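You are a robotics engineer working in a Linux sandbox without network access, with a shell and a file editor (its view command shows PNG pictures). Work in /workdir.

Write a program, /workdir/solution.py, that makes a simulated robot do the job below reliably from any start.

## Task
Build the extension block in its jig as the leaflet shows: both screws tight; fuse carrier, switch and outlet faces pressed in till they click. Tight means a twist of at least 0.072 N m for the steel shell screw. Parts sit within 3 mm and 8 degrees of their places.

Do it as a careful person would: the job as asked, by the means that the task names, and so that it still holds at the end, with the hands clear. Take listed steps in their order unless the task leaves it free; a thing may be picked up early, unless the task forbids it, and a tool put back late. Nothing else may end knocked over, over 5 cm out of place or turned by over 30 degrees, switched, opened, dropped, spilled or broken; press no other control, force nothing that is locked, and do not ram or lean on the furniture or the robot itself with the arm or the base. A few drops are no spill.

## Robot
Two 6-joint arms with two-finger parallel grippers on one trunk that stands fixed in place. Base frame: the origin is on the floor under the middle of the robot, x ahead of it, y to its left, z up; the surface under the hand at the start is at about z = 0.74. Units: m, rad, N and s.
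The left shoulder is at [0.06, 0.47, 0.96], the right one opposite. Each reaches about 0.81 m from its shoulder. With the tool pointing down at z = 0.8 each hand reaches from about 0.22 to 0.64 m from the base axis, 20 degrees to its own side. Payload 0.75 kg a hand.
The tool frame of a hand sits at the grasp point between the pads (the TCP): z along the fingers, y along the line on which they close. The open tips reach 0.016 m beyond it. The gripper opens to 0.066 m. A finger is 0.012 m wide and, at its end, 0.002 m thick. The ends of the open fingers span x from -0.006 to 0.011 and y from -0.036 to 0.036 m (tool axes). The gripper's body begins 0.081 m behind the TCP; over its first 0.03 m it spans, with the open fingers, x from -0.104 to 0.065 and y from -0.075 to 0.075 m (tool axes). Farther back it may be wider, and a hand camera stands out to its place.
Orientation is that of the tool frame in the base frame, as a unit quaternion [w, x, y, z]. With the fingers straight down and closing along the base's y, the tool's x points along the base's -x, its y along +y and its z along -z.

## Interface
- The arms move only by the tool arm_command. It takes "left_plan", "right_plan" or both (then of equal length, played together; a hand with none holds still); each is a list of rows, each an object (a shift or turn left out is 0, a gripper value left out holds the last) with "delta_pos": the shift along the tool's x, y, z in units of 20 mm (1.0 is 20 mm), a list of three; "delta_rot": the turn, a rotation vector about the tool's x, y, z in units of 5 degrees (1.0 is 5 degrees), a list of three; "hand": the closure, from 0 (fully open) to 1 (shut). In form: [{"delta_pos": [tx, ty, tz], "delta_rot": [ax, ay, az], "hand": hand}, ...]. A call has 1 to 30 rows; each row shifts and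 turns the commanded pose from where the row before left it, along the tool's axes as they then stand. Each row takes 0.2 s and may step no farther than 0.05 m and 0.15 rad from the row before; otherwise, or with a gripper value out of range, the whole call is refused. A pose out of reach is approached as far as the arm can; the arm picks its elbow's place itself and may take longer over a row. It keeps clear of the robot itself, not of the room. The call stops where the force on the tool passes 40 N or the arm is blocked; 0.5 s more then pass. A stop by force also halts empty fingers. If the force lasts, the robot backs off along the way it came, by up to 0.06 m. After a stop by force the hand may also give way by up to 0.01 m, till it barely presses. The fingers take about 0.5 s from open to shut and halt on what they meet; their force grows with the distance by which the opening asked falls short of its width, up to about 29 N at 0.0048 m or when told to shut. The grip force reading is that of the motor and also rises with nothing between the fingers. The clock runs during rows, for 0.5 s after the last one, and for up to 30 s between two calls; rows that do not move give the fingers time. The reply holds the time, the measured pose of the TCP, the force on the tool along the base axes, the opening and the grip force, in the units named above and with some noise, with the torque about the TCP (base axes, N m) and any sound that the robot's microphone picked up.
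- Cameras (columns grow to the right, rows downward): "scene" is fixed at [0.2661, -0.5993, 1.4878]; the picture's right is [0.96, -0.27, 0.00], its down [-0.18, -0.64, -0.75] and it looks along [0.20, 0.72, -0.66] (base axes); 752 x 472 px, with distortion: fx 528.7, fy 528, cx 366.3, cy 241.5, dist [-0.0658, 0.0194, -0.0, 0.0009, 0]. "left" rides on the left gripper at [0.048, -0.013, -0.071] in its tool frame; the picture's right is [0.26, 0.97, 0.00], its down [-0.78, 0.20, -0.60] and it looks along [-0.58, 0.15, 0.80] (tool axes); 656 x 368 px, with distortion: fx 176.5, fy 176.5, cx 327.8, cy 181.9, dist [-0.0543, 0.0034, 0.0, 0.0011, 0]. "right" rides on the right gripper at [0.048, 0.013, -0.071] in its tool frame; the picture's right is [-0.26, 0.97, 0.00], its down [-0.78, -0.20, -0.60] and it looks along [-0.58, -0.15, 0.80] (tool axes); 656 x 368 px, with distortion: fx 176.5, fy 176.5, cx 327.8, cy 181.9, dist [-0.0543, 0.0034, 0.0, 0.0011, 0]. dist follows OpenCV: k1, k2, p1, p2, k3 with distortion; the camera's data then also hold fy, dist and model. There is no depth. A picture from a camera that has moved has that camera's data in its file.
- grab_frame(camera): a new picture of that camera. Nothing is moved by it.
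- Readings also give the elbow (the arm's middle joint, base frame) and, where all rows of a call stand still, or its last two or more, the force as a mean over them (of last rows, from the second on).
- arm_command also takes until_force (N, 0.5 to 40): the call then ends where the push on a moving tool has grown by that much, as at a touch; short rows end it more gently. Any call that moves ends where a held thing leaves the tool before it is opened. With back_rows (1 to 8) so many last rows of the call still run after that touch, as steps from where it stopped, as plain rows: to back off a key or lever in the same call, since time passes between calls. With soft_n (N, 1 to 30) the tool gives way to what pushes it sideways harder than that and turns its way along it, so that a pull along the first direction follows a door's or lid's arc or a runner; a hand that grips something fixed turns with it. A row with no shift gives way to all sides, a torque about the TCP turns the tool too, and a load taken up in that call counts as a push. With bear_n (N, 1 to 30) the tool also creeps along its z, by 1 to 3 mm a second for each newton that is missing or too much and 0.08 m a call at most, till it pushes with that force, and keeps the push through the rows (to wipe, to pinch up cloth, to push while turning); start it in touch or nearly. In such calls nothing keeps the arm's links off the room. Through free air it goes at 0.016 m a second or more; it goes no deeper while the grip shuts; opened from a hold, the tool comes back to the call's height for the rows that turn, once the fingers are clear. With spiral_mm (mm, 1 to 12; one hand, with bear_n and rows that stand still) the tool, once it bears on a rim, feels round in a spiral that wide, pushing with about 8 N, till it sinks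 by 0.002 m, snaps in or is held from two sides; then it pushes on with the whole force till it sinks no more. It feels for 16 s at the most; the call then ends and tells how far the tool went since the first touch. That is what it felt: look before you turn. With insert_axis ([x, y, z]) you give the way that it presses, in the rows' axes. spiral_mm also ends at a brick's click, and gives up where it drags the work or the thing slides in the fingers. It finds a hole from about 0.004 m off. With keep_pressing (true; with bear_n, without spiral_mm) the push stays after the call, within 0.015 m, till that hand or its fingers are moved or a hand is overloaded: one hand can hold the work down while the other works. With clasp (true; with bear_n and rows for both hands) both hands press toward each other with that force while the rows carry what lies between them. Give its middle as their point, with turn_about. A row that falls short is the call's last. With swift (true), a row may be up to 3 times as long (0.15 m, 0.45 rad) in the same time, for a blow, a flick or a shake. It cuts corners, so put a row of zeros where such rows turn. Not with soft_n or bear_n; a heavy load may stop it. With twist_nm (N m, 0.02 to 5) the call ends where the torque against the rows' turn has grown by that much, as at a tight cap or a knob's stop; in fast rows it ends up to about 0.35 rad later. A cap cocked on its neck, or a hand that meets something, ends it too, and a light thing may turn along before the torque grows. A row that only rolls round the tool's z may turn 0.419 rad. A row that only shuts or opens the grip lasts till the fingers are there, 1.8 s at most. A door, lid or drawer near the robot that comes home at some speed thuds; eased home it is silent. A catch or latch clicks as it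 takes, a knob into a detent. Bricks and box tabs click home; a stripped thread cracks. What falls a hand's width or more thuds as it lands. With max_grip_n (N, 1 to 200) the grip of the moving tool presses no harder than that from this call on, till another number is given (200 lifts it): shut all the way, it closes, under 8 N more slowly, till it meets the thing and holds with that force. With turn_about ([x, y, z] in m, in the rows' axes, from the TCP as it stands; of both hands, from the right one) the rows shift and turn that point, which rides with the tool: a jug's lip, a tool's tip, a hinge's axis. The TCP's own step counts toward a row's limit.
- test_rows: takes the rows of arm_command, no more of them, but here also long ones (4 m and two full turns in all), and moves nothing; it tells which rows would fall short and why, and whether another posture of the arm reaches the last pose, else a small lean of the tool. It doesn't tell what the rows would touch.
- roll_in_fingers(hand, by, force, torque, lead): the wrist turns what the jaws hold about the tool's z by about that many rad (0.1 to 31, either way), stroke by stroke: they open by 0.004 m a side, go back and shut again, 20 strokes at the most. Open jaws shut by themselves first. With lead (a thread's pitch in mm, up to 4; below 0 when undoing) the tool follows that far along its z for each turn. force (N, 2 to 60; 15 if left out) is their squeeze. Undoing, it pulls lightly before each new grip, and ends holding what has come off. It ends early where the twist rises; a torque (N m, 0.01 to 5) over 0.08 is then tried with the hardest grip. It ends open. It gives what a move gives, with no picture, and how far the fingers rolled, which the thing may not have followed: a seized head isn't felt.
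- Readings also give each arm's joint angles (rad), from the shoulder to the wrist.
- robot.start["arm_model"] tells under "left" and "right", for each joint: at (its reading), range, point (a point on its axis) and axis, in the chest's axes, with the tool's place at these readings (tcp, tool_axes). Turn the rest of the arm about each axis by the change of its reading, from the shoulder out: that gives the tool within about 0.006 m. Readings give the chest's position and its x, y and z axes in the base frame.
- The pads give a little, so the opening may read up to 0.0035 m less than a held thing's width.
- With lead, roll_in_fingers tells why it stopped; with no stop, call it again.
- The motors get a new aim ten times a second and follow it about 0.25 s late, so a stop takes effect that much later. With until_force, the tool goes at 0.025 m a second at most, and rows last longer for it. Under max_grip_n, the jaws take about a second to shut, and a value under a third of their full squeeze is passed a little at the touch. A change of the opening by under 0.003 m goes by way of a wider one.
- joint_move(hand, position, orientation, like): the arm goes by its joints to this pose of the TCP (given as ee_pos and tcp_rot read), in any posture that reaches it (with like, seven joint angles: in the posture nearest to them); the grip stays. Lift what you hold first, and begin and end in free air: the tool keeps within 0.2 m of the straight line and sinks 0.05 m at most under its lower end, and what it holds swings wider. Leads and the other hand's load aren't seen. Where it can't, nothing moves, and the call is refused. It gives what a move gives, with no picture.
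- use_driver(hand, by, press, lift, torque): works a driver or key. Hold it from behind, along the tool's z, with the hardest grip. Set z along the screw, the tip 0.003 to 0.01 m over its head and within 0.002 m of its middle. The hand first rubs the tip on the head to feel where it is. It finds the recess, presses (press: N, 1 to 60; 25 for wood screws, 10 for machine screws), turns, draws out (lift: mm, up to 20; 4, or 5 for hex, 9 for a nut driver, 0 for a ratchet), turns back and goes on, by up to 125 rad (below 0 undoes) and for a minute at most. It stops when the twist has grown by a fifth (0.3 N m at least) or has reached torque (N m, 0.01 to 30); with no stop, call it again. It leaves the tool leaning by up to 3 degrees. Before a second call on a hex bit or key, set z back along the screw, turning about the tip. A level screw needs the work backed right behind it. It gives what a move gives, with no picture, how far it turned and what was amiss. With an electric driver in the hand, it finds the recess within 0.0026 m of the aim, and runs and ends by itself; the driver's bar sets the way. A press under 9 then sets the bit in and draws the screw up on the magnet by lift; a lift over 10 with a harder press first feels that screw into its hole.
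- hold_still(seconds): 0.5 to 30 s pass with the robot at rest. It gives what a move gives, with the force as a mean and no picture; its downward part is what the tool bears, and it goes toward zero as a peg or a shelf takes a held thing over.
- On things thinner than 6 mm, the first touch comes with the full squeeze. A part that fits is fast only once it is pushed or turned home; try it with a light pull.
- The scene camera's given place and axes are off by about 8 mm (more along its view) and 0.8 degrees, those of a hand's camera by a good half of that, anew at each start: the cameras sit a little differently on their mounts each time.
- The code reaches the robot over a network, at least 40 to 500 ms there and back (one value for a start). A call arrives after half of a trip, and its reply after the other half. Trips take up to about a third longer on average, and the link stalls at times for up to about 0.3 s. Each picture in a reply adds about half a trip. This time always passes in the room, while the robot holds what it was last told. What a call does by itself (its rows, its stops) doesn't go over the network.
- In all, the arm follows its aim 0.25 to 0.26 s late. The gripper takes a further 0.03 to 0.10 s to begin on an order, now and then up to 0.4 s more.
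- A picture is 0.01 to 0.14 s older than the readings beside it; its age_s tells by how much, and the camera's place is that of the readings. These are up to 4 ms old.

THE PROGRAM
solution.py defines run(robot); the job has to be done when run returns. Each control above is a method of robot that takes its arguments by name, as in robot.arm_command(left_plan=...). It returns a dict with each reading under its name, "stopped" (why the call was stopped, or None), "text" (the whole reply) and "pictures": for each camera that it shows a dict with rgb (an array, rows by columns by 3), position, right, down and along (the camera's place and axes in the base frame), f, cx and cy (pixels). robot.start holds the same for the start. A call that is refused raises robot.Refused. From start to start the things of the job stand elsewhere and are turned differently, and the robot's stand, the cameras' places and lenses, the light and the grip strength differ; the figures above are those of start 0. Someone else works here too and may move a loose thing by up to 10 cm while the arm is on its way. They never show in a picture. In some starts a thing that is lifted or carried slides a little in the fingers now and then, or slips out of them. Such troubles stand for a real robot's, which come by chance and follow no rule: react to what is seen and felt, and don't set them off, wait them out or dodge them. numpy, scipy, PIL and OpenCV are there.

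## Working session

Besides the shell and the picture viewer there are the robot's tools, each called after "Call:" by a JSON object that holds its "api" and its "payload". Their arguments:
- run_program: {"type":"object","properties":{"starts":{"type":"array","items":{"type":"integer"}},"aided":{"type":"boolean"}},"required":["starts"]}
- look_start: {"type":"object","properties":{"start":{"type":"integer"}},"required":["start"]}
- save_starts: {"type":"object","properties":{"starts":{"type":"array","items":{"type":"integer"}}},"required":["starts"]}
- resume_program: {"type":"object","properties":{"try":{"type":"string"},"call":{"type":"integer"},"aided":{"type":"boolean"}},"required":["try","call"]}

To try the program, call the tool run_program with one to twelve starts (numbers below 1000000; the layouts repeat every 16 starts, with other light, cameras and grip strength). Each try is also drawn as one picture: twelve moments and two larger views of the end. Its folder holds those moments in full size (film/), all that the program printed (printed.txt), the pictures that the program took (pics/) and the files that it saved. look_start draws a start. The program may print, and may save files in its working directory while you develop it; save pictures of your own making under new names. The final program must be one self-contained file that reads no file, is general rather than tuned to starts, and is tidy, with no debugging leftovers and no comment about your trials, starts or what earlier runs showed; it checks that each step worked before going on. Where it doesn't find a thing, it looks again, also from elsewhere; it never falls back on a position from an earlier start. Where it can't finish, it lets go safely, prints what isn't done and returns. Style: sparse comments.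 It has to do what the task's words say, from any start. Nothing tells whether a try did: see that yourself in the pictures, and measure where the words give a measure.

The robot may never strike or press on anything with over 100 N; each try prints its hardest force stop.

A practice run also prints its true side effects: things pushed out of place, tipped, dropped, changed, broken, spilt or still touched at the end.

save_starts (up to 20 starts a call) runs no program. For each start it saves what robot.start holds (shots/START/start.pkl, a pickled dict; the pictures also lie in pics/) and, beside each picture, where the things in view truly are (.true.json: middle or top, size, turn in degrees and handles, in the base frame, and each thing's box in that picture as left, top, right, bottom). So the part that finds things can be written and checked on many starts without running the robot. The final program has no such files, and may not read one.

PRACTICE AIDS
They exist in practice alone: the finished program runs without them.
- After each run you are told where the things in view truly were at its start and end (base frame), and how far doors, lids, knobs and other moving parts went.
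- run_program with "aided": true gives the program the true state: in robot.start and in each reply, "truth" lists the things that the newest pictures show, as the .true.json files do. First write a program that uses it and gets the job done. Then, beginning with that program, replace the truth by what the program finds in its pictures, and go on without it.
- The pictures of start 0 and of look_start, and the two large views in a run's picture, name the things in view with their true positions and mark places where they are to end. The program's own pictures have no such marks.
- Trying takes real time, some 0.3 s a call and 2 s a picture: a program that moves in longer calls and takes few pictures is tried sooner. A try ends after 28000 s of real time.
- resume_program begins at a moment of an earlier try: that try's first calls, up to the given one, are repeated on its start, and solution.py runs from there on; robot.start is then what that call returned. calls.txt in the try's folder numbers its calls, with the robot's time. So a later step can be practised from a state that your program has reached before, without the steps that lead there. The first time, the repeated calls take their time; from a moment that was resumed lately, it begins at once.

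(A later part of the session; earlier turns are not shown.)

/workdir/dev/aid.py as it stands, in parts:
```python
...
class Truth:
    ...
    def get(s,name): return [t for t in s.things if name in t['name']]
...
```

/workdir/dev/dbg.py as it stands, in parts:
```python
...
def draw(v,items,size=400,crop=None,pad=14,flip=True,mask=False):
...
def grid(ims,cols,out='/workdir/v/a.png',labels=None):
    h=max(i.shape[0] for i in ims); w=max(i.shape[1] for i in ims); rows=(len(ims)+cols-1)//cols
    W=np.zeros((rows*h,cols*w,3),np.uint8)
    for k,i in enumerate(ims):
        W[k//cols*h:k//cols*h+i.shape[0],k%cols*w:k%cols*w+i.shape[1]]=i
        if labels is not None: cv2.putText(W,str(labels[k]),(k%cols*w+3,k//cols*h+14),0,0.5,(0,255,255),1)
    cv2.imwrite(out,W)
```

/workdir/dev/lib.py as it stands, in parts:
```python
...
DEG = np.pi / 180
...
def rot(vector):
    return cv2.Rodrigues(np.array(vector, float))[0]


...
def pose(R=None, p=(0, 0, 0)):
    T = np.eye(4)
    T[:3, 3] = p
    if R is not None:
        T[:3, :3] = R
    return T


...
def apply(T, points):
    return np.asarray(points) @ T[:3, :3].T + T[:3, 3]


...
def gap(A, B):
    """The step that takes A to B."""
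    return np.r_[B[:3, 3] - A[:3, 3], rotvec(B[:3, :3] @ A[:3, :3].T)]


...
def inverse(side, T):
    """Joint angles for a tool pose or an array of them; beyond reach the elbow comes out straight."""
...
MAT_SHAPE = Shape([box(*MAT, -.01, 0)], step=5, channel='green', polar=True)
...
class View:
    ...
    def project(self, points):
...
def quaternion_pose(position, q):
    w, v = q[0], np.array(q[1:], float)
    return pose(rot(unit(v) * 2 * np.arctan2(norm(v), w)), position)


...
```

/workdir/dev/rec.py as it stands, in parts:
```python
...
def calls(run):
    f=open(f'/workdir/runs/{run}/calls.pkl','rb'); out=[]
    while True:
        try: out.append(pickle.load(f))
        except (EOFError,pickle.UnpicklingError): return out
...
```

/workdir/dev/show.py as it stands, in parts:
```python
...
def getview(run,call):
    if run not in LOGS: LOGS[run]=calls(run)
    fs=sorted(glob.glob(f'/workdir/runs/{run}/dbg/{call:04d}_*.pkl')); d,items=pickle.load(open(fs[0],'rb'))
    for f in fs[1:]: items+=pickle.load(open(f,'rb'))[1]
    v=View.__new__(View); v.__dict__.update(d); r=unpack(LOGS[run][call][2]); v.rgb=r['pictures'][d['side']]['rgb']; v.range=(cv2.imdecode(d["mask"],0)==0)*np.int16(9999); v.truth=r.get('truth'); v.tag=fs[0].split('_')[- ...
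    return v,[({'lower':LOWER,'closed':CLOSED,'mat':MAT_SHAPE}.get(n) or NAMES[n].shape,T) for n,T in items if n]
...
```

```bash
cd /workdir/runs/012_start5; grep -v "  look\|held\|RAMP\|steer" log.txt | cut -c1-250 | sed 's/, /,/g' | head -120
```

```text
[3 1149s c4] plan contact strip 0.36
[3 1149s c4] pick contact strip left cost 0.36 0.36 tilt 0.16 q [-0.561  0.524  1.826  0.003  0.789  0.99 ]
[6 1160s c5]   refit contact strip 1.16 0.54 0.8 [-0.6 -0.6 -0.1  0.3 -2.7  2.7] err [ 1. -1.  0.] tilt 0/0 yaw 90/-90.0
[10 1167s c5]   at [-0.5  0.9 -0.6 -7.1 11.4  3.1]
[11 1168s c5]   width 2.8 [-0.5  1.  -0.6 -5.6 12.7  6. ]
[18 1185s c5] hover contact strip left [-0.817  0.773  1.202  0.02   1.224 -2.421] tool [[1.0,0.01,-0.05],[0.01,-1.0,-0.02],[-0.06,0.02,-1.0]]
[18 1185s c5] CHECKPOINT hover
[33 1201s c6] PECK contact strip 0 IN z-6 t4 h-7.3 off [-0.  0.  0.] aimed [2.5,-4.0,-0.0,4.0,2.8,0.0] seen [3.1,-4.1] read [1.1,-6.5,-7.0] seen [1.0,-6.5,-7.1,3.3,1.8,-0.3] df [ 2. -1. -6.]
[50 1222s c7] PECK contact strip 1 IN z-6 t1 h-7.1 off [-0.1 -0.1  0. ] aimed [0.1,0.2,0.0,1.2,-1.2,-0.0] seen [0.2,0.6] read [-2.0,-1.2,-7.0] seen [-1.8,-1.1,-7.2,0.2,-0.7,-0.0] df [ 2. -1. -9.]
[62 1236s c8] PECK contact strip 2 IN z-6 t2 h-7.6 off [-0. -0.  0.] aimed [0.2,0.1,-0.0,1.3,-2.1,-0.1] seen [0.2,0.1] read [-2.0,-1.7,-7.5] seen [-1.2,-1.3,-7.7,0.8,-1.4,0.2] df [ 8. -8. -6.]
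[74 1251s c8] PECK contact strip 3 IN z-6 t3 h-7.6 off [ 0.1 -0.1  0. ] aimed [1.1,0.6,-0.0,2.2,-2.5,-0.2] seen [1.1,0.6] read [-1.0,-1.2,-7.6] seen [-1.4,-0.7,-7.7,1.7,-1.6,-0.1] df [ 1. -2. -6.]
[92 1273s c9] PECK contact strip 4 IN z-6 t1 h-8.1 off [-0. -0.  0.] aimed [0.3,1.0,0.0,0.5,-1.2,0.1] seen [0.3,0.8] read [-1.9,-1.2,-7.4] seen [-2.0,-1.3,-7.8,-0.0,-1.1,0.2] df [-2.  2. -7.]
[100 1282s c10] PECK contact strip 5 IN z-5 t2 h-5.2 off [ 0.1 -0.1  0. ] aimed [0.1,-0.2,0.0,0.8,-2.1,0.1] seen [0.3,-0.5] read [-1.5,-1.4,-5.4] seen [-1.6,-1.2,-5.7,0.7,-2.3,0.2] df [ 5. -4. -4.]
[117 1303s c11] PECK contact strip 6 IN z-6 t1 h-7.8 off [-0.  0.  0.] aimed [0.2,1.0,-0.0,0.5,-1.0,0.1] seen [0.2,1.0] read [-1.9,-0.9,-7.7] seen [-1.3,-1.2,-7.8,0.1,-0.6,0.0] df [ 3. -4. -8.]
[134 1324s c11] PECK contact strip 7 IN z-6 t2 h-7.9 off [ 0.2 -0.2  0. ] aimed [0.5,0.4,-0.0,1.1,-1.3,0.2] seen [0.5,0.4] read [-1.8,-1.5,-7.8] seen [-1.6,-1.5,-7.8,0.9,-1.4,0.2] df [ 8. -9. -6.]
[147 1340s c12] PECK contact strip 8 IN z-6 t4 h-8.1 off [0. 0. 0.] aimed [1.1,0.8,-0.0,3.1,-3.0,-0.2] seen [0.9,0.9] read [-1.3,-1.0,-7.7] seen [-1.5,-0.9,-8.0,2.6,-2.5,-0.1] df [ 4. -3. -8.]
[160 1356s c13] PECK contact strip 9 IN z-6 t1 h-6.8 off [-0.1  0.3  0. ] aimed [0.0,0.7,0.0,0.2,-0.2,0.1] seen [0.3,0.9] read [-1.8,-1.1,-7.6] seen [-1.6,-1.3,-7.8,-0.5,-0.7,-0.1] df [ 1. -0. -5.]
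[172 1371s c13] PECK contact strip 10 IN z-6 t3 h-8.2 off [-0.5  0.3  0. ] aimed [0.6,0.8,0.0,1.6,-1.8,-0.2] seen [0.6,0.8] read [-1.7,-1.0,-8.0] seen [-1.5,-0.8,-7.8,1.4,-1.5,-0.1] df [10. -8. -7.]
[184 1386s c14] PECK contact strip 11 IN z-6 t4 h-8.2 off [0.5 0.4 0. ] aimed [1.2,1.2,-0.0,2.9,-3.0,-0.0] seen [1.2,1.2] read [-1.1,-0.6,-8.1] seen [-1.1,-0.6,-7.9,2.5,-2.4,0.0] df [  8. -10.  -7.]
[202 1407s c15] PECK contact strip 12 IN z-6 t3 h-4.6 off [-0.1 -0.6  0. ] aimed [0.5,-0.0,0.0,0.4,-1.1,0.1] seen [0.2,0.0] read [-0.9,-1.1,-5.7] seen [-0.8,-1.3,-5.9,0.2,-0.2,0.3] df [ 11. -10.  -4.]
[215 1422s c16] PECK contact strip 13 IN z-6 t3 h-8.2 off [0.6 0.1 0. ] aimed [1.3,0.8,0.0,1.9,-1.9,0.0] seen [1.0,1.2] read [-1.3,-0.7,-7.8] seen [-1.3,-1.1,-8.3,1.4,-2.0,0.1] df [ 9. -9. -6.]
[232 1443s c17] PECK contact strip 14 IN z-6 t3 h-6.2 off [0. 0. 0.] aimed [1.3,0.1,0.0,1.0,0.1,-0.0] seen [1.3,0.1] read [-0.6,-1.3,-6.5] seen [-1.6,-1.2,-6.4,0.7,0.6,-0.1] df [ 4. -5. -6.]
[234 1446s c17]   press 2 [-1.6,-1.2,-8.7,0.9,0.3,-0.1] (3,2) [] [4.0,-4.1,13.1]
[236 1449s c17]   press 4 [-1.6,-1.2,-8.8,0.9,0.3,-0.1] (3,2) [] [-2.4,3.4,17.1]
[237 1449s c17]   pressed [-0.5,-1.1,-8.7,0.7,-0.3,-0.2]
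[241 1455s c17] done contact strip true [-40.   6.  32.] yaw 180 tilt 16 z [10,54]
[243 1459s c17] CHECKPOINT done
[245 1463s c17] plan switch 0.14
[245 1463s c17] pick switch right cost 0.14 0.03 tilt 7.5 q [ 0.897  0.818  1.257 -0.023  1.195 -0.155]
[248 1472s c18]   refit switch 1.23 0.43 0.71 [  7.6   6.   -0.4   2.6  -0.9 -19.6] err [ 0. -0. -1.] tilt 0/0 yaw -121/-122.0
[250 1474s c19]   refit switch 1.23 0.44 0.71 [ -0.   -0.1  -0.3   2.4  -0.7 -15.1] err [ 0. -0. -1.] tilt 0/0 yaw -122/-122.0
[253 1479s c19]   at [-0.1 -0.4 -0.4 -5.4 -2.8 -3. ]
[254 1481s c19]   width 24.4 [ 0.7  1.  -0.6  1.  -6.2 -7.5]
[261 1497s c19] hover switch right [0.886 0.913 0.988 0.098 1.21  2.398] tool [[-1.0,-0.01,-0.08],[-0.01,1.0,-0.05],[0.08,-0.05,-1.0]]
[261 1497s c19] CHECKPOINT hover
[389 1619s c22]    >> arm_command  heard: snap
[390 1619s c23] PECK switch 0 IN z-7 t3 h-3.0 off [ 0. -0.  0.] aimed [-1.6,-1.0,0.0,2.1,1.0,0.1] seen [-3.6,0.5] read [-3.1,0.1,-6.4] seen [-1.4,-0.1,-6.5,1.8,-0.2,0.4] df [7. 9. 5.]
[403 1634s c23] PECK switch 1 IN z-6 t4 h-4.9 off [0.1 0.4 0. ] aimed [-2.5,1.3,0.0,3.5,0.2,0.3] seen [-3.3,1.8] read [-1.8,0.5,-5.7] seen [-2.0,0.5,-5.5,2.9,0.4,0.3] df [ 6.  8. -4.]
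[420 1654s c24] PECK switch 2 IN z-3 t1 h-2.1 off [-0.  0.  0.] aimed [0.7,0.0,-0.0,-0.3,0.2,0.1] seen [0.7,0.0] read [1.1,-0.4,-2.2] seen [2.0,1.7,-2.0,-0.8,-0.4,0.5] df [-5. -3.  8.]
[432 1668s c25] PECK switch 3 IN z-3 t2 h-1.5 off [0.7 0.4 0. ] aimed [1.8,1.9,0.0,-1.8,0.7,-0.2] seen [1.8,1.9] read [2.0,1.6,-1.6] seen [2.5,1.7,-2.4,-1.9,-0.1,-0.2] df [-3. -3.  7.]
[445 1682s c26] PECK switch 4 IN z-2 t3 h-1.9 off [ 0. -0.  0.] aimed [1.1,1.4,0.0,-3.8,2.7,-0.2] seen [1.8,2.2] read [2.7,1.4,-3.6] seen [2.7,1.4,-3.7,-4.2,1.2,-0.1] df [-6. -7.  5.]
[455 1695s c26]    >> arm_command  heard: pop
[456 1696s c26]    >> arm_command  heard: snap
[463 1702s c27] PECK switch 5 IN z-2 t2 h-4.2 off [0.3 0.3 0. ] aimed [2.2,2.7,-0.0,-3.2,3.1,-0.5] seen [1.9,2.3] read [2.8,1.5,-3.9] seen [2.9,1.5,-3.7,-3.0,1.7,-0.4] df [-6. -8.  4.]
[480 1722s c27] PECK switch 6 IN z-2 t3 h-2.5 off [-0.  0.  0.] aimed [2.1,1.9,-0.0,-3.4,3.5,0.1] seen [2.1,1.9] read [2.8,1.6,-2.7] seen [2.8,1.7,-3.6,-3.7,2.7,-0.3] df [6. 5. 8.]
[497 1742s c28] PECK switch 7 IN z-3 t2 h-4.5 off [0.3 0.2 0. ] aimed [1.1,2.1,-0.0,-0.1,1.6,-0.6] seen [1.1,2.1] read [2.1,1.1,-4.5] seen [2.7,1.8,-2.7,-0.3,1.7,-0.2] df [-1.  0. -4.]
[510 1756s c29] PECK switch 8 IN z-2 t2 h-2.4 off [ 0. -0.  0.] aimed [0.5,1.9,0.0,-2.3,5.1,-0.3] seen [1.7,2.7] read [2.8,1.8,-4.3] seen [2.8,1.7,-4.6,-2.7,6.1,-0.0] df [-2. -2. -6.]
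[528 1777s c30] PECK switch 9 IN z-2 t3 h-5.4 off [-1.  -0.5  0. ] aimed [-0.2,2.0,0.0,-2.5,4.3,-0.1] seen [1.6,2.9] read [2.9,1.9,-4.4] seen [3.0,1.8,-4.7,-3.0,5.7,-0.1] df [ 5.  4. -4.]
[544 1797s c30]    >> arm_command  heard: pop
[545 1797s c31] PECK switch 10 IN z-6 t2 h-8.1 off [ 0. -0.  0.] aimed [0.2,4.1,0.0,-2.4,5.2,-0.1] seen [0.2,4.1] read [2.7,1.6,-8.2] seen [4.2,-0.1,-7.3,-2.2,-1.5,-0.3] df [-2. -2. -6.]
[548 1803s c31]    >> arm_command  heard: snap
[557 1812s c31] PECK switch 11 IN z-6 t3 h-7.1 off [ 0.2 -0.3  0. ] aimed [1.3,2.1,-0.0,-3.3,1.9,-0.1] seen [1.3,2.1] read [3.1,0.5,-7.3] seen [-1.5,0.2,-9.4,-3.7,7.1,-0.5] df [ 4.  4. -8.]
[575 1834s c32] PECK switch 12 IN z-7 t0 h-9.0 off [-0.8  0.5  0. ] aimed [-1.8,1.9,0.0,1.0,2.7,-0.0] seen [-3.4,2.6] read [-1.2,0.7,-7.7] seen [-0.9,0.8,-8.0,0.4,1.3,0.1] df [ 1.  2. -7.]
[588 1849s c33] PECK switch 13 IN z-7 t1 h-7.8 off [0.8 0.6 0. ] aimed [-3.4,2.6,0.0,2.0,2.5,0.3] seen [-3.6,2.6] read [-1.4,0.7,-7.9] seen [-1.5,0.8,-8.3,1.4,1.7,0.2] df [ 3.  2. -7.]
[605 1870s c33] PECK switch 14 IN z-2 t3 h-4.4 off [0.2 1.  0. ] aimed [0.8,2.7,0.0,-2.5,2.4,-0.3] seen [0.8,2.7] read [1.9,1.7,-4.3] seen [2.6,1.7,-5.8,-3.1,1.0,0.0] df [-7. -6. -7.]
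[622 1890s c34] PECK switch 15 IN z-3 t2 h-5.6 off [0.1 1.  0. ] aimed [-0.4,1.8,-0.0,0.5,4.9,-0.3] seen [-0.4,1.8] read [1.1,0.5,-5.6] seen [3.1,0.8,-7.4,-0.1,4.5,0.1] df [ 5.  7. -4.]
[639 1912s c35] PECK switch 16 IN z-7 t1 h-9.4 off [-0. -0.  0.] aimed [0.2,2.0,-0.0,-0.7,2.9,-0.3] seen [0.2,2.0] read [3.0,-0.0,-9.3] seen [3.2,0.5,-8.0,-0.9,3.0,-0.2] df [ 1.  0. -8.]
[641 1915s c35]   press 4 [2.9,0.6,-8.7,-0.5,2.9,0.0] (3,0) [] [-7.4,-7.2,17.2]
[643 1917s c35]   press 6 [2.9,0.5,-8.7,-0.6,3.0,0.0] (3,0) [] [-6.3,-6.9,19.8]
[645 1919s c35]   press 8 [2.8,0.5,-8.7,-0.4,3.3,0.0] (3,0) [] [-5.1,-7.6,20.1]
[647 1921s c35]   press 11 [2.7,0.6,-8.8,-0.4,3.3,0.0] (3,0) [] [4.5,5.0,28.0]
[649 1923s c35]   press 14 [2.7,0.6,-8.9,-0.5,3.2,0.0] (3,0) [] [-7.1,-8.3,28.9]
[651 1925s c35]   press 18 [2.6,0.6,-8.9,-0.6,3.1,0.0] (3,0) [] [-10.9,-13.6,33.2]
[652 1925s c35]   pressed [3.1,0.5,-7.7,-0.4,2.9,-0.2]
[656 1931s c35] done switch true [56. -0. 19.] yaw 180 tilt 0 z [3,35]
[658 1935s c35] CHECKPOINT done
[660 1939s c36] plan fuse carrier 1.35
[660 1939s c36] pick fuse carrier right cost 1.35 0.93 tilt 15.03 q [ 1.153  0.442  2.002 -0.391  0.571 -1.901]
[664 1955s c36]   refit fuse carrier 0.52 0.25 0.24 [ 5.6 -1.7  0.1  0.3  0.1 -6. ] err [-9.  3.  1.] tilt 0/0 yaw 11/-167.0
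[664 1955s c36] TROUBLE the fuse carrier is not where it was
[671 1972s c38]   find fuse carrier near (0.92,0.28,0.87) err [-2.  3.  1.] tilt 90/0 yaw 12/-167.0
[673 1977s c38] plan cord sleeve inf
[673 1977s c39]   rest 1.02 0.76
[673 1977s c39] pick cord sleeve left cost 1.02 0.14 tilt 15.03 q [-0.543  0.803  1.332 -0.312  0.983 -1.57 ]
[675 1987s c39]    >> arm_command  heard: thud
[676 1987s c39]   refit cord sleeve 1.2 0.55 0.84 [-0.6  0.1  0.1 -0.4 -0.5 12.6] err [ 2. -1. -0.] tilt 0/0 yaw 157/158.0
[680 1994s c39]   at [-1.9  2.5 -2.4 14.3  1.6 -1.5]
[681 1996s c39]   width 29.6 [-2.6  4.1 -3.5 22.8  6.8 -3.6]
[690 2021s c40] set down cord sleeve [112.552 -55.7    -0.2  ] [ 0.8 -0.1  0.9 -6.1  3.1 -3.8] 6
[692 2025s c40]    err [-1.  2. -0.] tilt 0/0 yaw -121/-122.0
[692 2025s c40] plan cord sleeve 0.73
[692 2025s c40] pick cord sleeve right cost 0.73 0.72 tilt 0.0 q [ 0.931  0.763  1.351  0.     1.028 -0.131]
[695 2037s c41]   refit cord sleeve 1.08 0.49 0.75 [-0.2 -0.6  0.2  0.7 -0.5 -7.1] err [-2.  1. -0.] tilt 0/0 yaw -121/-122.0
[698 2042s c41]   at [-1.1 -0.4  0.2 -2.9  6.  -3.9]
[699 2044s c41]   width 16.7 [-1.2  0.5 -0.   3.8 10.1 -6.6]
[705 2055s c41] hover cord sleeve right [ 0.865  0.897  1.012 -0.003  1.309 -0.736] tool [[1.0,0.01,0.06],[0.02,-1.0,-0.05],[0.06,0.05,-1.0]]
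[705 2055s c41] CHECKPOINT hover
[716 2067s c42] PECK cord sleeve 0 IN z-2 t12 h-2.3 off [0. 0. 0.] aimed [-0.4,0.2,-0.0,1.1,1.5,0.0] seen [-1.7,0.8] read [-1.1,0.2,-2.5] seen [-1.1,0.3,-2.6,0.9,1.9,-0.0] df [-2. -2.  6.]
[729 2081s c43] PECK cord sleeve 1 IN z-2 t13 h-2.3 off [0.6 0.2 0. ] aimed [-1.4,-0.1,-0.0,3.5,1.1,0.4] seen [-1.8,0.7] read [-1.9,0.5,-2.8] seen [-1.5,0.3,-2.7,3.4,-0.1,0.4] df [-3. -1.  5.]
[746 2100s c44] PECK cord sleeve 2 IN z-2 t14 h-3.3 off [-0. -0.  0.] aimed [-1.9,0.9,0.0,2.4,-0.3,0.5] seen [-1.9,0.9] read [-1.3,0.1,-3.4] seen [-1.2,0.3,-3.4,2.2,-1.1,0.4] df [-1. -1.  4.]
[763 2119s c44] PECK cord sleeve 3 IN z-2 t12 h-4.1 off [-0.7 -0.3  0. ] aimed [-1.5,1.1,0.0,-0.1,1.5,-0.4] seen [-1.5,1.1] read [-0.4,0.2,-4.1] seen [-1.1,0.0,-3.0,-0.2,2.1,-0.4] df [ 8. 11. -2.]
[776 2134s c45] PECK cord sleeve 4 IN z-2 t12 h-3.0 off [0. 0. 0.] aimed [-1.8,0.5,-0.0,1.2,2.2,0.5] seen [-2.0,0.5] read [-1.1,-0.2,-3.5] seen [-1.0,-0.2,-3.4,0.9,2.8,0.5] df [ 0. -1.  6.]
[794 2154s c46] PECK cord sleeve 5 IN z-2 t14 h-4.4 off [-0.9 -0.   0. ] aimed [-2.1,1.3,0.0,1.0,-0.1,0.3] seen [-1.4,1.0] read [-1.4,0.4,-3.5] seen [-1.3,0.4,-3.6,0.9,-1.8,0.2] df [ -9. -10.   2.]
[806 2167s c46] PECK cord sleeve 6 IN z-2 t14 h-3.0 off [0. 0. 0.] aimed [-1.2,0.9,0.0,1.4,-1.6,0.2] seen [-1.2,0.9] read [-0.6,0.3,-3.2] seen [-0.8,0.4,-3.5,1.2,-1.6,0.2] df [0. 1. 6.]
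[823 2187s c47] PECK cord sleeve 7 IN z-2 t12 h-3.1 off [ 0.1 -0.1  0. ] aimed [-1.1,0.9,-0.0,0.1,0.7,0.2] seen [-1.1,0.9] read [-0.5,0.3,-3.4] seen [-0.8,0.2,-3.3,-0.2,1.2,0.1] df [6. 8. 7.]
[836 2201s c48] PECK cord sleeve 8 IN z-2 t12 h-3.0 off [-0.  0.  0.] aimed [-1.5,0.7,-0.0,0.8,1.3,0.4] seen [-1.7,0.7] read [-1.0,0.1,-3.1] seen [-1.0,0.0,-3.0,0.7,1.8,0.3] df [6. 7. 8.]
[849 2215s c49] PECK cord sleeve 9 IN z-2 t13 h-2.9 off [0.3 0.1 0. ] aimed [-1.8,0.6,-0.0,2.3,1.5,0.3] seen [-2.0,0.6] read [-1.7,0.1,-2.8] seen [-1.6,0.1,-2.9,2.3,0.7,0.2] df [-11. -13.   3.]
[861 2228s c49] PECK cord sleeve 10 IN z-2 t13 h-2.7 off [-0.8  0.6  0. ] aimed [-1.9,0.8,0.0,3.6,0.6,0.0] seen [-1.9,0.8] read [-1.3,0.3,-2.9] seen [-1.1,0.1,-2.7,3.5,0.3,0.0] df [2. 3. 8.]
[878 2248s c50] PECK cord sleeve 11 IN z-2 t13 h-3.0 off [-0.8  0.6  0. ] aimed [-1.3,0.9,-0.0,1.0,-0.6,0.4] seen [-1.3,0.9] read [-1.2,0.5,-3.0] seen [-1.2,0.4,-2.8,1.1,-1.2,0.2] df [-4. -5.  6.]
[891 2262s c50] PECK cord sleeve 12 IN z-2 t12 h-2.7 off [-1.  -0.2  0. ] aimed [-1.7,0.6,-0.0,1.5,-0.5,0.2] seen [-2.0,0.9] read [-1.3,0.3,-3.2] seen [-1.0,0.3,-3.0,1.3,-0.8,0.0] df [6. 6. 7.]
[904 2276s c51] PECK cord sleeve 13 IN z-2 t14 h-2.6 off [0.8 0.6 0. ] aimed [-1.0,1.0,-0.0,3.8,-1.5,0.3] seen [-1.6,0.9] read [-1.3,0.3,-2.9] seen [-1.1,0.1,-2.8,3.7,-1.0,0.3] df [-1. -0.  5.]
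[921 2295s c52] PECK cord sleeve 14 IN z-2 t13 h-3.5 off [-0.  0.  0.] aimed [-1.1,0.7,0.0,0.6,0.8,0.3] seen [-1.1,0.7] read [-0.5,0.1,-3.5] seen [-1.4,1.0,-3.1,0.3,0.2,0.2] df [-4. -5.  4.]
[923 2299s c52]   press 2 [-2.9,1.1,-4.1,0.5,0.5,0.3] (4,14) [] [-2.9,-3.7,14.8]
[925 2301s c52]   press 4 [-3.8,0.9,-5.9,0.7,0.6,0.4] (2,14) [] [2.5,5.5,15.9]
[926 2301s c52]   pressed [-3.7,0.7,-5.7,0.7,0.2,0.4]
[930 2306s c53] done cord sleeve true [106.  -1.  13.] yaw -1 tilt 0 z [3,23]
[932 2311s c53] CHECKPOINT done
[934 2314s c53] plan contact strip 0.36
[934 2314s c53] pick contact strip left cost 0.36 0.36 tilt 0.44 q [-0.513  0.604  1.67   0.004  0.86   1.037]
[937 2322s c54]   refit contact strip 1.04 0.49 0.7 [-2.2 -0.8 -0.2  0.6 -2.7  0.9] err [-1. -1. -0.] tilt 1/8 yaw 90/-90.0
[940 2327s c54]   at [-0.7  0.5 -0.5  7.8 -0.9 -4.7]
[941 2329s c54]   width 3.0 [ 0.1  0.2 -0.3  4.9 -3.8  0.9]
[948 2345s c54] hover contact strip left [-0.838  0.738  1.307 -0.004  1.174 -2.44 ] tool [[1.0,0.02,-0.06],[0.02,-1.0,-0.05],[-0.06,0.05,-1.0]]
[948 2345s c54] CHECKPOINT hover
[963 2361s c55] PECK contact strip 0 IN z-6 t2 h-3.1 off [0. 0. 0.] aimed [1.5,-4.4,-0.0,4.5,1.4,0.0] seen [0.8,-4.7] read [-0.2,-5.7,-3.8] seen [-0.2,-5.8,-3.8,3.6,2.7,0.1] df [-1.  1.  2.]
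[981 2382s c56] PECK contact strip 1 IN z-6 t4 h-4.0 off [-0.3 -0.2  0. ] aimed [1.0,-3.7,0.0,4.2,1.4,-0.1] seen [0.8,-4.4] read [-0.5,-6.4,-4.2] seen [-0.3,-6.1,-4.1,3.5,1.7,0.2] df [ 3. -4. -7.]
[998 2402s c56] PECK contact strip 2 IN z-6 t6 h-4.2 off [-0.1  0.6  0. ] aimed [1.7,-4.1,0.0,6.3,2.5,-0.2] seen [1.7,-4.1] read [0.5,-5.6,-4.2] seen [0.3,-5.8,-4.2,5.9,2.1,0.2] df [ 0. -2. -7.]
[1015 2422s c57] PECK contact strip 3 IN z-6 t6 h-4.1 off [-0.6 -0.1  0. ] aimed [1.9,-4.5,-0.0,6.0,2.1,-0.1] seen [1.9,-4.5] read [0.5,-5.4,-4.2] seen [0.5,-5.4,-4.4,5.9,1.6,0.1] df [ 1. -0. -4.]
[1033 2444s c58] PECK contact strip 4 IN z-6 t7 h-4.5 off [-0.4  0.4  0. ] aimed [1.8,-4.4,-0.0,7.2,3.0,-0.2] seen [1.0,-4.9] read [-0.3,-6.3,-4.2] seen [-0.0,-5.9,-4.2,6.8,1.8,0.1] df [ 2. -1. -5.]
[1051 2465s c59] PECK contact strip 5 IN z-6 t3 h-4.7 off [-0.2  0.6  0. ] aimed [-0.1,-4.2,-0.0,3.1,1.4,0.1] seen [0.1,-4.4] read [-1.0,-5.7,-4.3] seen [-1.3,-5.7,-4.3,2.6,1.6,0.4] df [ 2. -0. -4.]
```

```bash
cd /workdir/runs/012_start5; grep RAMP log.txt | cut -c1-200 | sed 's/, /,/g; s/  */ /g' | awk 'NR%2==1' | cut -d' ' -f2,5-; cd /workdir/dev; cat > /tmp/d4.py <<'E'
import sys; sys.path.insert(0,'/workdir/dev')
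from dbg import *
from rec import *
np.set_printoptions(precision=1,suppress=True,linewidth=200)
run,side,a,b=sys.argv[1],sys.argv[2],int(sys.argv[3]),int(sys.argv[4])
L=calls(run); A=None
for n,(name,kw,r) in enumerate(L):
    if name=='joint_move' and kw['hand']==side: A=quaternion_pose(kw['position'],kw['orientation'])
    elif side+'_plan' in kw and A is not None:
        for row in kw[side+'_plan']: A=A@pose(rot(np.array(row['delta_rot'])*5*DEG),np.array(row['delta_pos'])*.02)
    else: continue
    T=quaternion_pose(r[side+'_ee_pos'],r[side+'_tcp_rot'])
    if a<=n<b: print(n,name[:5],len(kw.get(side+'_plan',[])),r['time'],T[:3,3]*1e3,'aim-T',(gap(T,A)*1e3)[:3],'dq',((inverse(side,A)-inverse(side,T))*1e3).round(0),r[side+'_ft_force'],r['text'].split('chest axes')[-1].split('\n')[1:])
E
python3 /tmp/d4.py 012_start5 left 0 36
```

```text
1499s [ -2.9 -15.4 3.8 2.7 1.2 0.2] [-0.3 -2.4 6.8 4.5 -4.7 0.4] [1.6,1.9,2.6]
1502s [ -1. -12.3 6. 4.4 2.8 2. ] [ 1.3 -1.5 12.7 3. -3.3 -0.7] [1.8,3.0,1.4]
1505s [ 0.9 -9.1 8.3 6.1 4.3 3.9] [-0.4 -0.5 16.4 5.6 -2.1 -0.6] [0.0,0.0,4.8]
1507s [ 2.7 -6. 10.6 7.9 5.9 5.7] [ 0.4 0.8 13.5 3.5 3.6 1.4] [-2.9,-4.4,4.9]
1510s [ 4.6 -2.9 12.9 9.6 7.5 7.6] [ 0.1 1.6 13. 5.6 1.2 0.1] [3.0,2.9,6.6]
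1512s [ 6.4 0.3 15.2 11.3 9.1 9.5] [ 0.5 2.5 11.7 7.9 7.3 0.2] [7.1,7.1,9.9]
1515s [ 8.3 3.4 17.5 13. 10.6 11.3] [ 0.7 -0.2 16.4 12.2 3.1 1.3] [-4.5,-5.7,8.5]
1517s [ 8.3 3.4 17.5 13. 10.6 11.3] [ 0.1 1.5 14.6 16.6 6.9 2.4] [3.1,3.3,9.0]
1520s [ 6.4 0.3 15.2 11.3 9.1 9.5] [ 2. 1.9 12.7 12.4 8.2 7.3] [-4.9,-7.1,6.7]
1522s [ 4.6 -2.9 12.9 9.6 7.5 7.6] [ 2. 1.1 14.9 12.4 4.7 7. ] [6.0,6.7,8.1]
1525s [ 2.7 -6. 10.6 7.9 5.9 5.7] [ 2. -0.3 16.3 12.1 0.7 8.1] [-4.2,-4.2,5.0]
1527s [ 0.9 -9.1 8.3 6.1 4.3 3.9] [ 1.9 1.3 13. 10.1 4.8 5. ] [-3.0,-2.8,4.8]
1529s [ -1. -12.3 6. 4.4 2.8 2. ] [ 3.1 0.7 13.2 3.5 3.3 6.9] [-1.2,-1.1,3.5]
1532s [ -2.9 -15.4 3.8 2.7 1.2 0.2] [ 2.5 1.3 12.1 1.2 4. 5.8] [-2.5,-3.7,2.3]
1534s [ -4.7 -18.6 1.5 1. -0.4 -1.7] [-0.4 2.2 7.6 0.9 1.9 4.5] [2.1,4.0,1.5]
1537s [ -6.6 -21.7 -0.8 -0.7 -1.9 -3.5] [-1.4 2.4 4.9 -1.2 6.6 4.7] [-5.0,-5.0,-1.6]
1539s [ -8.4 -24.9 -3.1 -2.4 -3.5 -5.4] [-1.4 1.5 3.8 -1.6 2.6 4.6] [1.5,2.8,-1.9]
1542s [-10.3 -28. -5.4 -4.1 -5.1 -7.3] [-0.8 2.5 1.4 -3.8 4.2 3.3] [-6.1,-5.2,-2.2]
1544s [-12.1 -31.1 -7.7 -5.9 -6.7 -9.1] [-0.8 1.6 1.8 -4. 0.8 1.8] [-0.5,2.6,-2.4]
1546s [-14. -34.3 -10. -7.6 -8.2 -11. ] [ -2. 0.1 -0.5 -2. 5.3 -10.8] [-4.0,-1.5,-1.7]
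1549s [-15.9 -37.4 -12.2 -9.3 -9.8 -12.8] [ -0.9 0.4 -3.8 -2.2 4.3 -11. ] [-5.5,-2.6,-3.1]
1551s [-15.9 -37.4 -12.2 -9.3 -9.8 -12.8] [ -4.5 -2.6 -0.5 -6.8 -11.6 -11.3] [6.2,8.7,-3.8]
1554s [-14. -34.3 -10. -7.6 -8.2 -11. ] [ -5.2 -0.1 -8. -9.2 -6.5 -10.5] [6.5,11.1,-3.3]
1556s [-12.1 -31.1 -7.7 -5.9 -6.7 -9.1] [ -4.7 -3.6 -0.2 -6.9 -10.9 -11.3] [1.2,2.7,-1.9]
1558s [-10.3 -28. -5.4 -4.1 -5.1 -7.3] [ -4.8 -4.2 2.5 -4.6 -13. -12.5] [9.0,11.2,-1.6]
1561s [ -8.4 -24.9 -3.1 -2.4 -3.5 -5.4] [ -4.3 -4. 2.7 -0.2 -7.8 -10.3] [3.0,5.8,-0.3]
1564s [ -6.6 -21.7 -0.8 -0.7 -1.9 -3.5] [-3. -4.6 4.8 -2.3 -9.3 -8.5] [2.0,3.9,0.6]
1566s [ -4.7 -18.6 1.5 1. -0.4 -1.7] [-3.2 -3.9 5.6 4.3 -5.2 -8. ] [3.7,5.4,1.0]
1568s [ -2.9 -15.4 3.8 2.7 1.2 0.2] [-0.7 -3.3 6.6 2.3 -3.1 -4.8] [1.3,2.0,1.4]
1571s [ -1. -12.3 6. 4.4 2.8 2. ] [ 0.4 -3.3 19. 3.4 -3.8 0.8] [-4.7,-5.4,1.4]
1573s [ 0.9 -9.1 8.3 6.1 4.3 3.9] [-0. -3.1 22. 5.7 -7. -0.8] [-3.9,-5.0,3.7]
1576s [ 2.7 -6. 10.6 7.9 5.9 5.7] [-0.4 -0.4 16.5 7.9 3.7 -1.1] [-0.2,0.2,4.0]
1578s [ 4.6 -2.9 12.9 9.6 7.5 7.6] [-0.4 -1.1 17.9 8. 5. -1.1] [-2.1,-3.9,6.1]
1581s [ 6.4 0.3 15.2 11.3 9.1 9.5] [-0.1 0. 16. 8. 5.7 -0.6] [-5.3,-7.8,6.7]
1583s [ 8.3 3.4 17.5 13. 10.6 11.3] [ 0.5 -1.2 18.9 10.4 5.5 3.2] [-1.7,-4.1,9.6]
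1586s [ 8.3 3.4 17.5 13. 10.6 11.3] [ 0.1 -1. 18.9 14.4 1.2 2.6] [-1.8,-2.0,9.8]
1588s [ 6.4 0.3 15.2 11.3 9.1 9.5] [ 0.4 -0.1 16.8 14.5 6.3 3.2] [0.3,-1.9,8.9]
1590s [ 4.6 -2.9 12.9 9.6 7.5 7.6] [ 1.7 -1.4 18.8 12.4 1.4 6.3] [-7.2,-8.7,6.7]
1593s [ 2.7 -6. 10.6 7.9 5.9 5.7] [ 1.7 -0.7 17.4 12.1 -1.9 7.7] [-2.9,-3.8,6.0]
1595s [ 0.9 -9.1 8.3 6.1 4.3 3.9] [ 1.7 1.3 13. 9.9 2.7 6.1] [-4.2,-4.2,3.1]
1598s [ -1. -12.3 6. 4.4 2.8 2. ] [ 1.2 1.4 12.4 5.5 1.4 7. ] [4.5,5.5,4.3]
1600s [ -2.9 -15.4 3.8 2.7 1.2 0.2] [0.1 4.3 6.3 5.3 2.9 3.4] [1.5,0.3,2.1]
18 joint 0 1184.8 [419.   91.5 817.6] aim-T [ 3.4 -3.4  9.6] dq [  1. -14.  -8.  -2.  -2.   3.] [-4.4, 3.9, 0.8] []
19 arm_c 8 1187.2 [422.7  87.  791.3] aim-T [ 7.4 -5.2  8.3] dq [  3.  -6. -18.  -1. -10.   2.] [-9.9, 9.0, 5.3] []
20 arm_c 4 1188.9 [422.7  81.7 790.3] aim-T [ 8.9 -4.5  9.8] dq [  5.  -9. -17.   4. -11.   2.] [-9.9, 9.7, 4.0] []
21 arm_c 1 1189.9 [421.8  81.4 788.3] aim-T [ 1.9 -0.8  7.6] dq [  0. -14.  -0.   5.   3.  -5.] [4.1, -3.5, 4.1] []
23 arm_c 1 1191.7 [421.4  80.4 786.1] aim-T [6.5 0.8 7.8] dq [  6. -14.  -2.  12.  -5.  -5.] [0.6, -2.9, 4.9] []
24 arm_c 1 1192.7 [421.   80.6 784.9] aim-T [6.2 0.9 6.8] dq [  6. -14.   3.  12. -11.  -3.] [-0.4, -1.5, 5.5] []
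25 arm_c 1 1193.8 [420.9  80.5 783.9] aim-T [5.9 1.  6.6] dq [  5. -13.   1.  14.  -7. -11.] [-0.1, -1.8, 4.9] []
26 arm_c 1 1194.9 [420.6  80.4 783.1] aim-T [5.9 1.2 6.5] dq [  6. -15.   6.  12. -12.  -3.] [0.9, -3.2, 7.1] []
27 arm_c 1 1195.9 [420.3  80.3 783. ] aim-T [5.9 1.2 5.9] dq [  6. -12.   3.  12. -10.  -9.] [0.6, -3.7, 8.0] []
28 arm_c 1 1196.9 [419.7  80.1 782.9] aim-T [6.3 1.2 5.9] dq [  6. -13.   5.  14. -14.  -5.] [1.0, -4.5, 7.2] []
29 arm_c 1 1198.0 [419.3  79.9 782.8] aim-T [6.6 1.1 6. ] dq [  7. -14.   6.  12. -16.  -3.] [2.1, -4.4, 7.3] []
30 arm_c 1 1199.0 [419.   80.  782.8] aim-T [ 1.3 -1.3  5.6] dq [  0. -10.  -1.  -1.   2.   1.] [1.5, -2.9, 5.3] []
32 arm_c 3 1201.3 [418.4  79.8 783.1] aim-T [ 3.7 -3.4 15.7] dq [  0. -32.   4.   2.  -6.   1.] [3.5, -3.7, -0.6] []
34 arm_c 5 1203.9 [417.4  80.6 783.7] aim-T [ 5.5 -5.9 22.3] dq [  0. -41.  -2.  -0.  -3.   1.] [6.5, -6.7, -4.6] []
35 arm_c 5 1205.7 [417.   81.4 784.5] aim-T [ 4.9 -6.  22.5] dq [ -0. -42.   1.  -0.  -5.  -0.] [3.4, -3.7, -5.5] []
```

```bash
cd /workdir/dev; python3 show.py -p 012_start5 6 22 33 237 241 656; grep -n "^\[23[0-9]\|^\[24[0-3]" ../runs/012_start5/log.txt | cut -c1-200; python3 /tmp/d4.py 012_start5 left 232 244; head -5 ../runs/012_start5/calls.txt; sed -n 428,436p ../runs/012_start5/calls.txt | cut -c1-150
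```

```text
100:[232 1443s c16]    look 0.47 233 [ 0.   0.9  0.1 -0.4 -0.4 -0.7]
101:[232 1443s c17]   held contact strip [0.56 0.52 0.49 0.35 0.47 0.47 0.22 0.31] [-0.1 -0.   0.  -0.3 -1.5  0.6] tilt 0.88 3
102:[232 1443s c17] PECK contact strip 14 IN z-6 t3 h-6.2 off [0. 0. 0.] aimed [1.3, 0.1, 0.0, 1.0, 0.1, -0.0] seen [1.3, 0.1] read [-0.6, -1.3, -6.5] seen [-1.6, -1.2, -6.4, 0.7, 0.6, -0.1] df [ 4. -
103:[234 1446s c17]   press 2 [-1.6, -1.2, -8.7, 0.9, 0.3, -0.1] (3, 2) [] [4.0, -4.1, 13.1]
104:[236 1449s c17]   press 4 [-1.6, -1.2, -8.8, 0.9, 0.3, -0.1] (3, 2) [] [-2.4, 3.4, 17.1]
105:[237 1449s c17]    look 0.47 225 [ 0.1 -0.8  0.2 -0.1 -0.7  0.5]
106:[237 1449s c17]   held contact strip [0.51 0.49 0.47 0.36 0.45 0.43 0.21 0.28] [ 0.1 -0.   0.  -3.9 10.9  1.7] tilt 0.69 2
107:[237 1449s c17]   pressed [-0.5, -1.1, -8.7, 0.7, -0.3, -0.2]
108:[241 1455s c17]    look 0.47 339 [ 0.2 -0.5  0.1  8.8  0.9 -4.3]
109:[241 1455s c17] done contact strip true [-40.   6.  32.] yaw 180 tilt 16 z [10, 54]
110:[243 1459s c17] CHECKPOINT done
233 arm_c 3 1445.0 [423.3  83.9 782.1] aim-T [-3.1  3.  -6.6] dq [-0.  8.  9. -1. -1. -0.] [4.7, -5.1, 13.9] []
234 arm_c 1 1446.1 [423.3  83.8 782.1] aim-T [-3.1  3.1 -6.6] dq [-0.  9.  7. -1.  2.  0.] [4.0, -4.1, 13.1] []
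235 arm_c 3 1447.5 [423.2  83.8 782. ] aim-T [ -4.3   4.4 -12.3] dq [ 0. 19.  9. -1. -2. -5.] [-4.7, 3.6, 17.0] []
236 arm_c 1 1448.6 [423.3  83.8 782. ] aim-T [ -4.4   4.4 -12.3] dq [-0. 18. 10. -1. -3. -5.] [-2.4, 3.4, 17.1] []
238 arm_c 2 1450.5 [423.3  83.8 782.2] aim-T [-1.8  1.9 -3.7] dq [ 0.  0. 13.  0. -9. -5.] [3.0, -2.5, 10.6] []
239 arm_c 4 1453.2 [418.6  88.9 772.6] aim-T [ 2.9 -3.2  6.1] dq [-0. -7. -9.  1.  0. -5.] [-4.0, 3.9, 2.7] []
240 arm_c 6 1455.3 [416.   93.4 793.4] aim-T [ 5.3 -8.6 23.6] dq [ -3. -39. -12.  -1.  -0.  -0.] [0.8, -0.9, -4.9] []
242 arm_c 7 1458.2 [416.8  92.5 821.9] aim-T [ 4.5 -7.7 23.1] dq [ -3. -36. -15.  -2.   2.   0.] [1.9, -2.6, -4.8] []
243 joint 0 1459.2 [413.6  95.8 822.2] aim-T [ 3.2 -3.3  9.7] dq [ -0. -14. -10.   1.   1.   1.] [-2.6, 3.3, 0.5] []
1 3.9 s arm_command
2 9.9 s arm_command
3 10.1 s grab_frame
4 14.4 s arm_command
5 14.7 s grab_frame
428 1137.8 s arm_command
429 1143.8 s arm_command
430 1144.1 s grab_frame
431 1145.8 s hold_still
432 1148.3 s arm_command
433 1149.3 s joint_move
434 1155.8 s arm_command
435 1159.6 s arm_command
436 1159.9 s grab_frame
```

View /workdir/v/a.png

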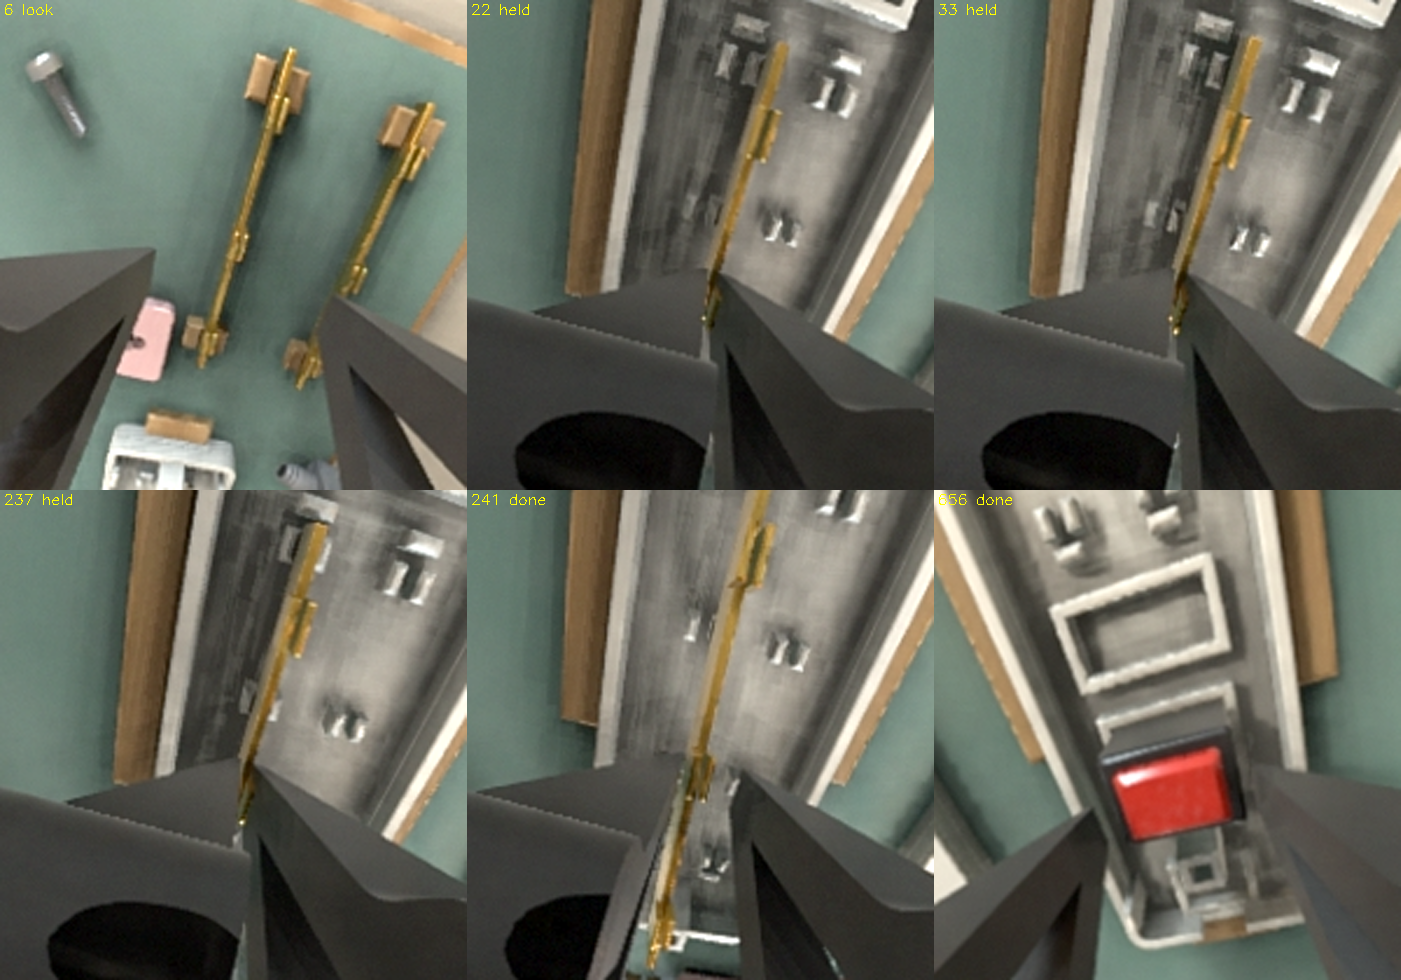

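```bash
cd /workdir/dev; cat > /tmp/s2.py <<'E'
import sys; sys.path.insert(0,'/workdir/dev')
from show import *
ims=[];lab=[]
for a in sys.argv[1:]:
    if '_' in a: run=a; continue
    v,items=getview(run,int(a)); items=[i for i in items if i[0] is not MAT_SHAPE]
    c=v.project(apply(v.tool,[0,0,.018])).astype(int); crop=[c[0]-55,c[1]-65,c[0]+55,c[1]+45]
    ims+=[draw(v,[],370,crop,flip=False),draw(v,items,370,crop,flip=False)]; lab+=[a,a]
grid(ims,4,labels=lab)
E
python3 /tmp/s2.py 012_start5 390 575 639 652 237 716
```

```text
(no output)
```

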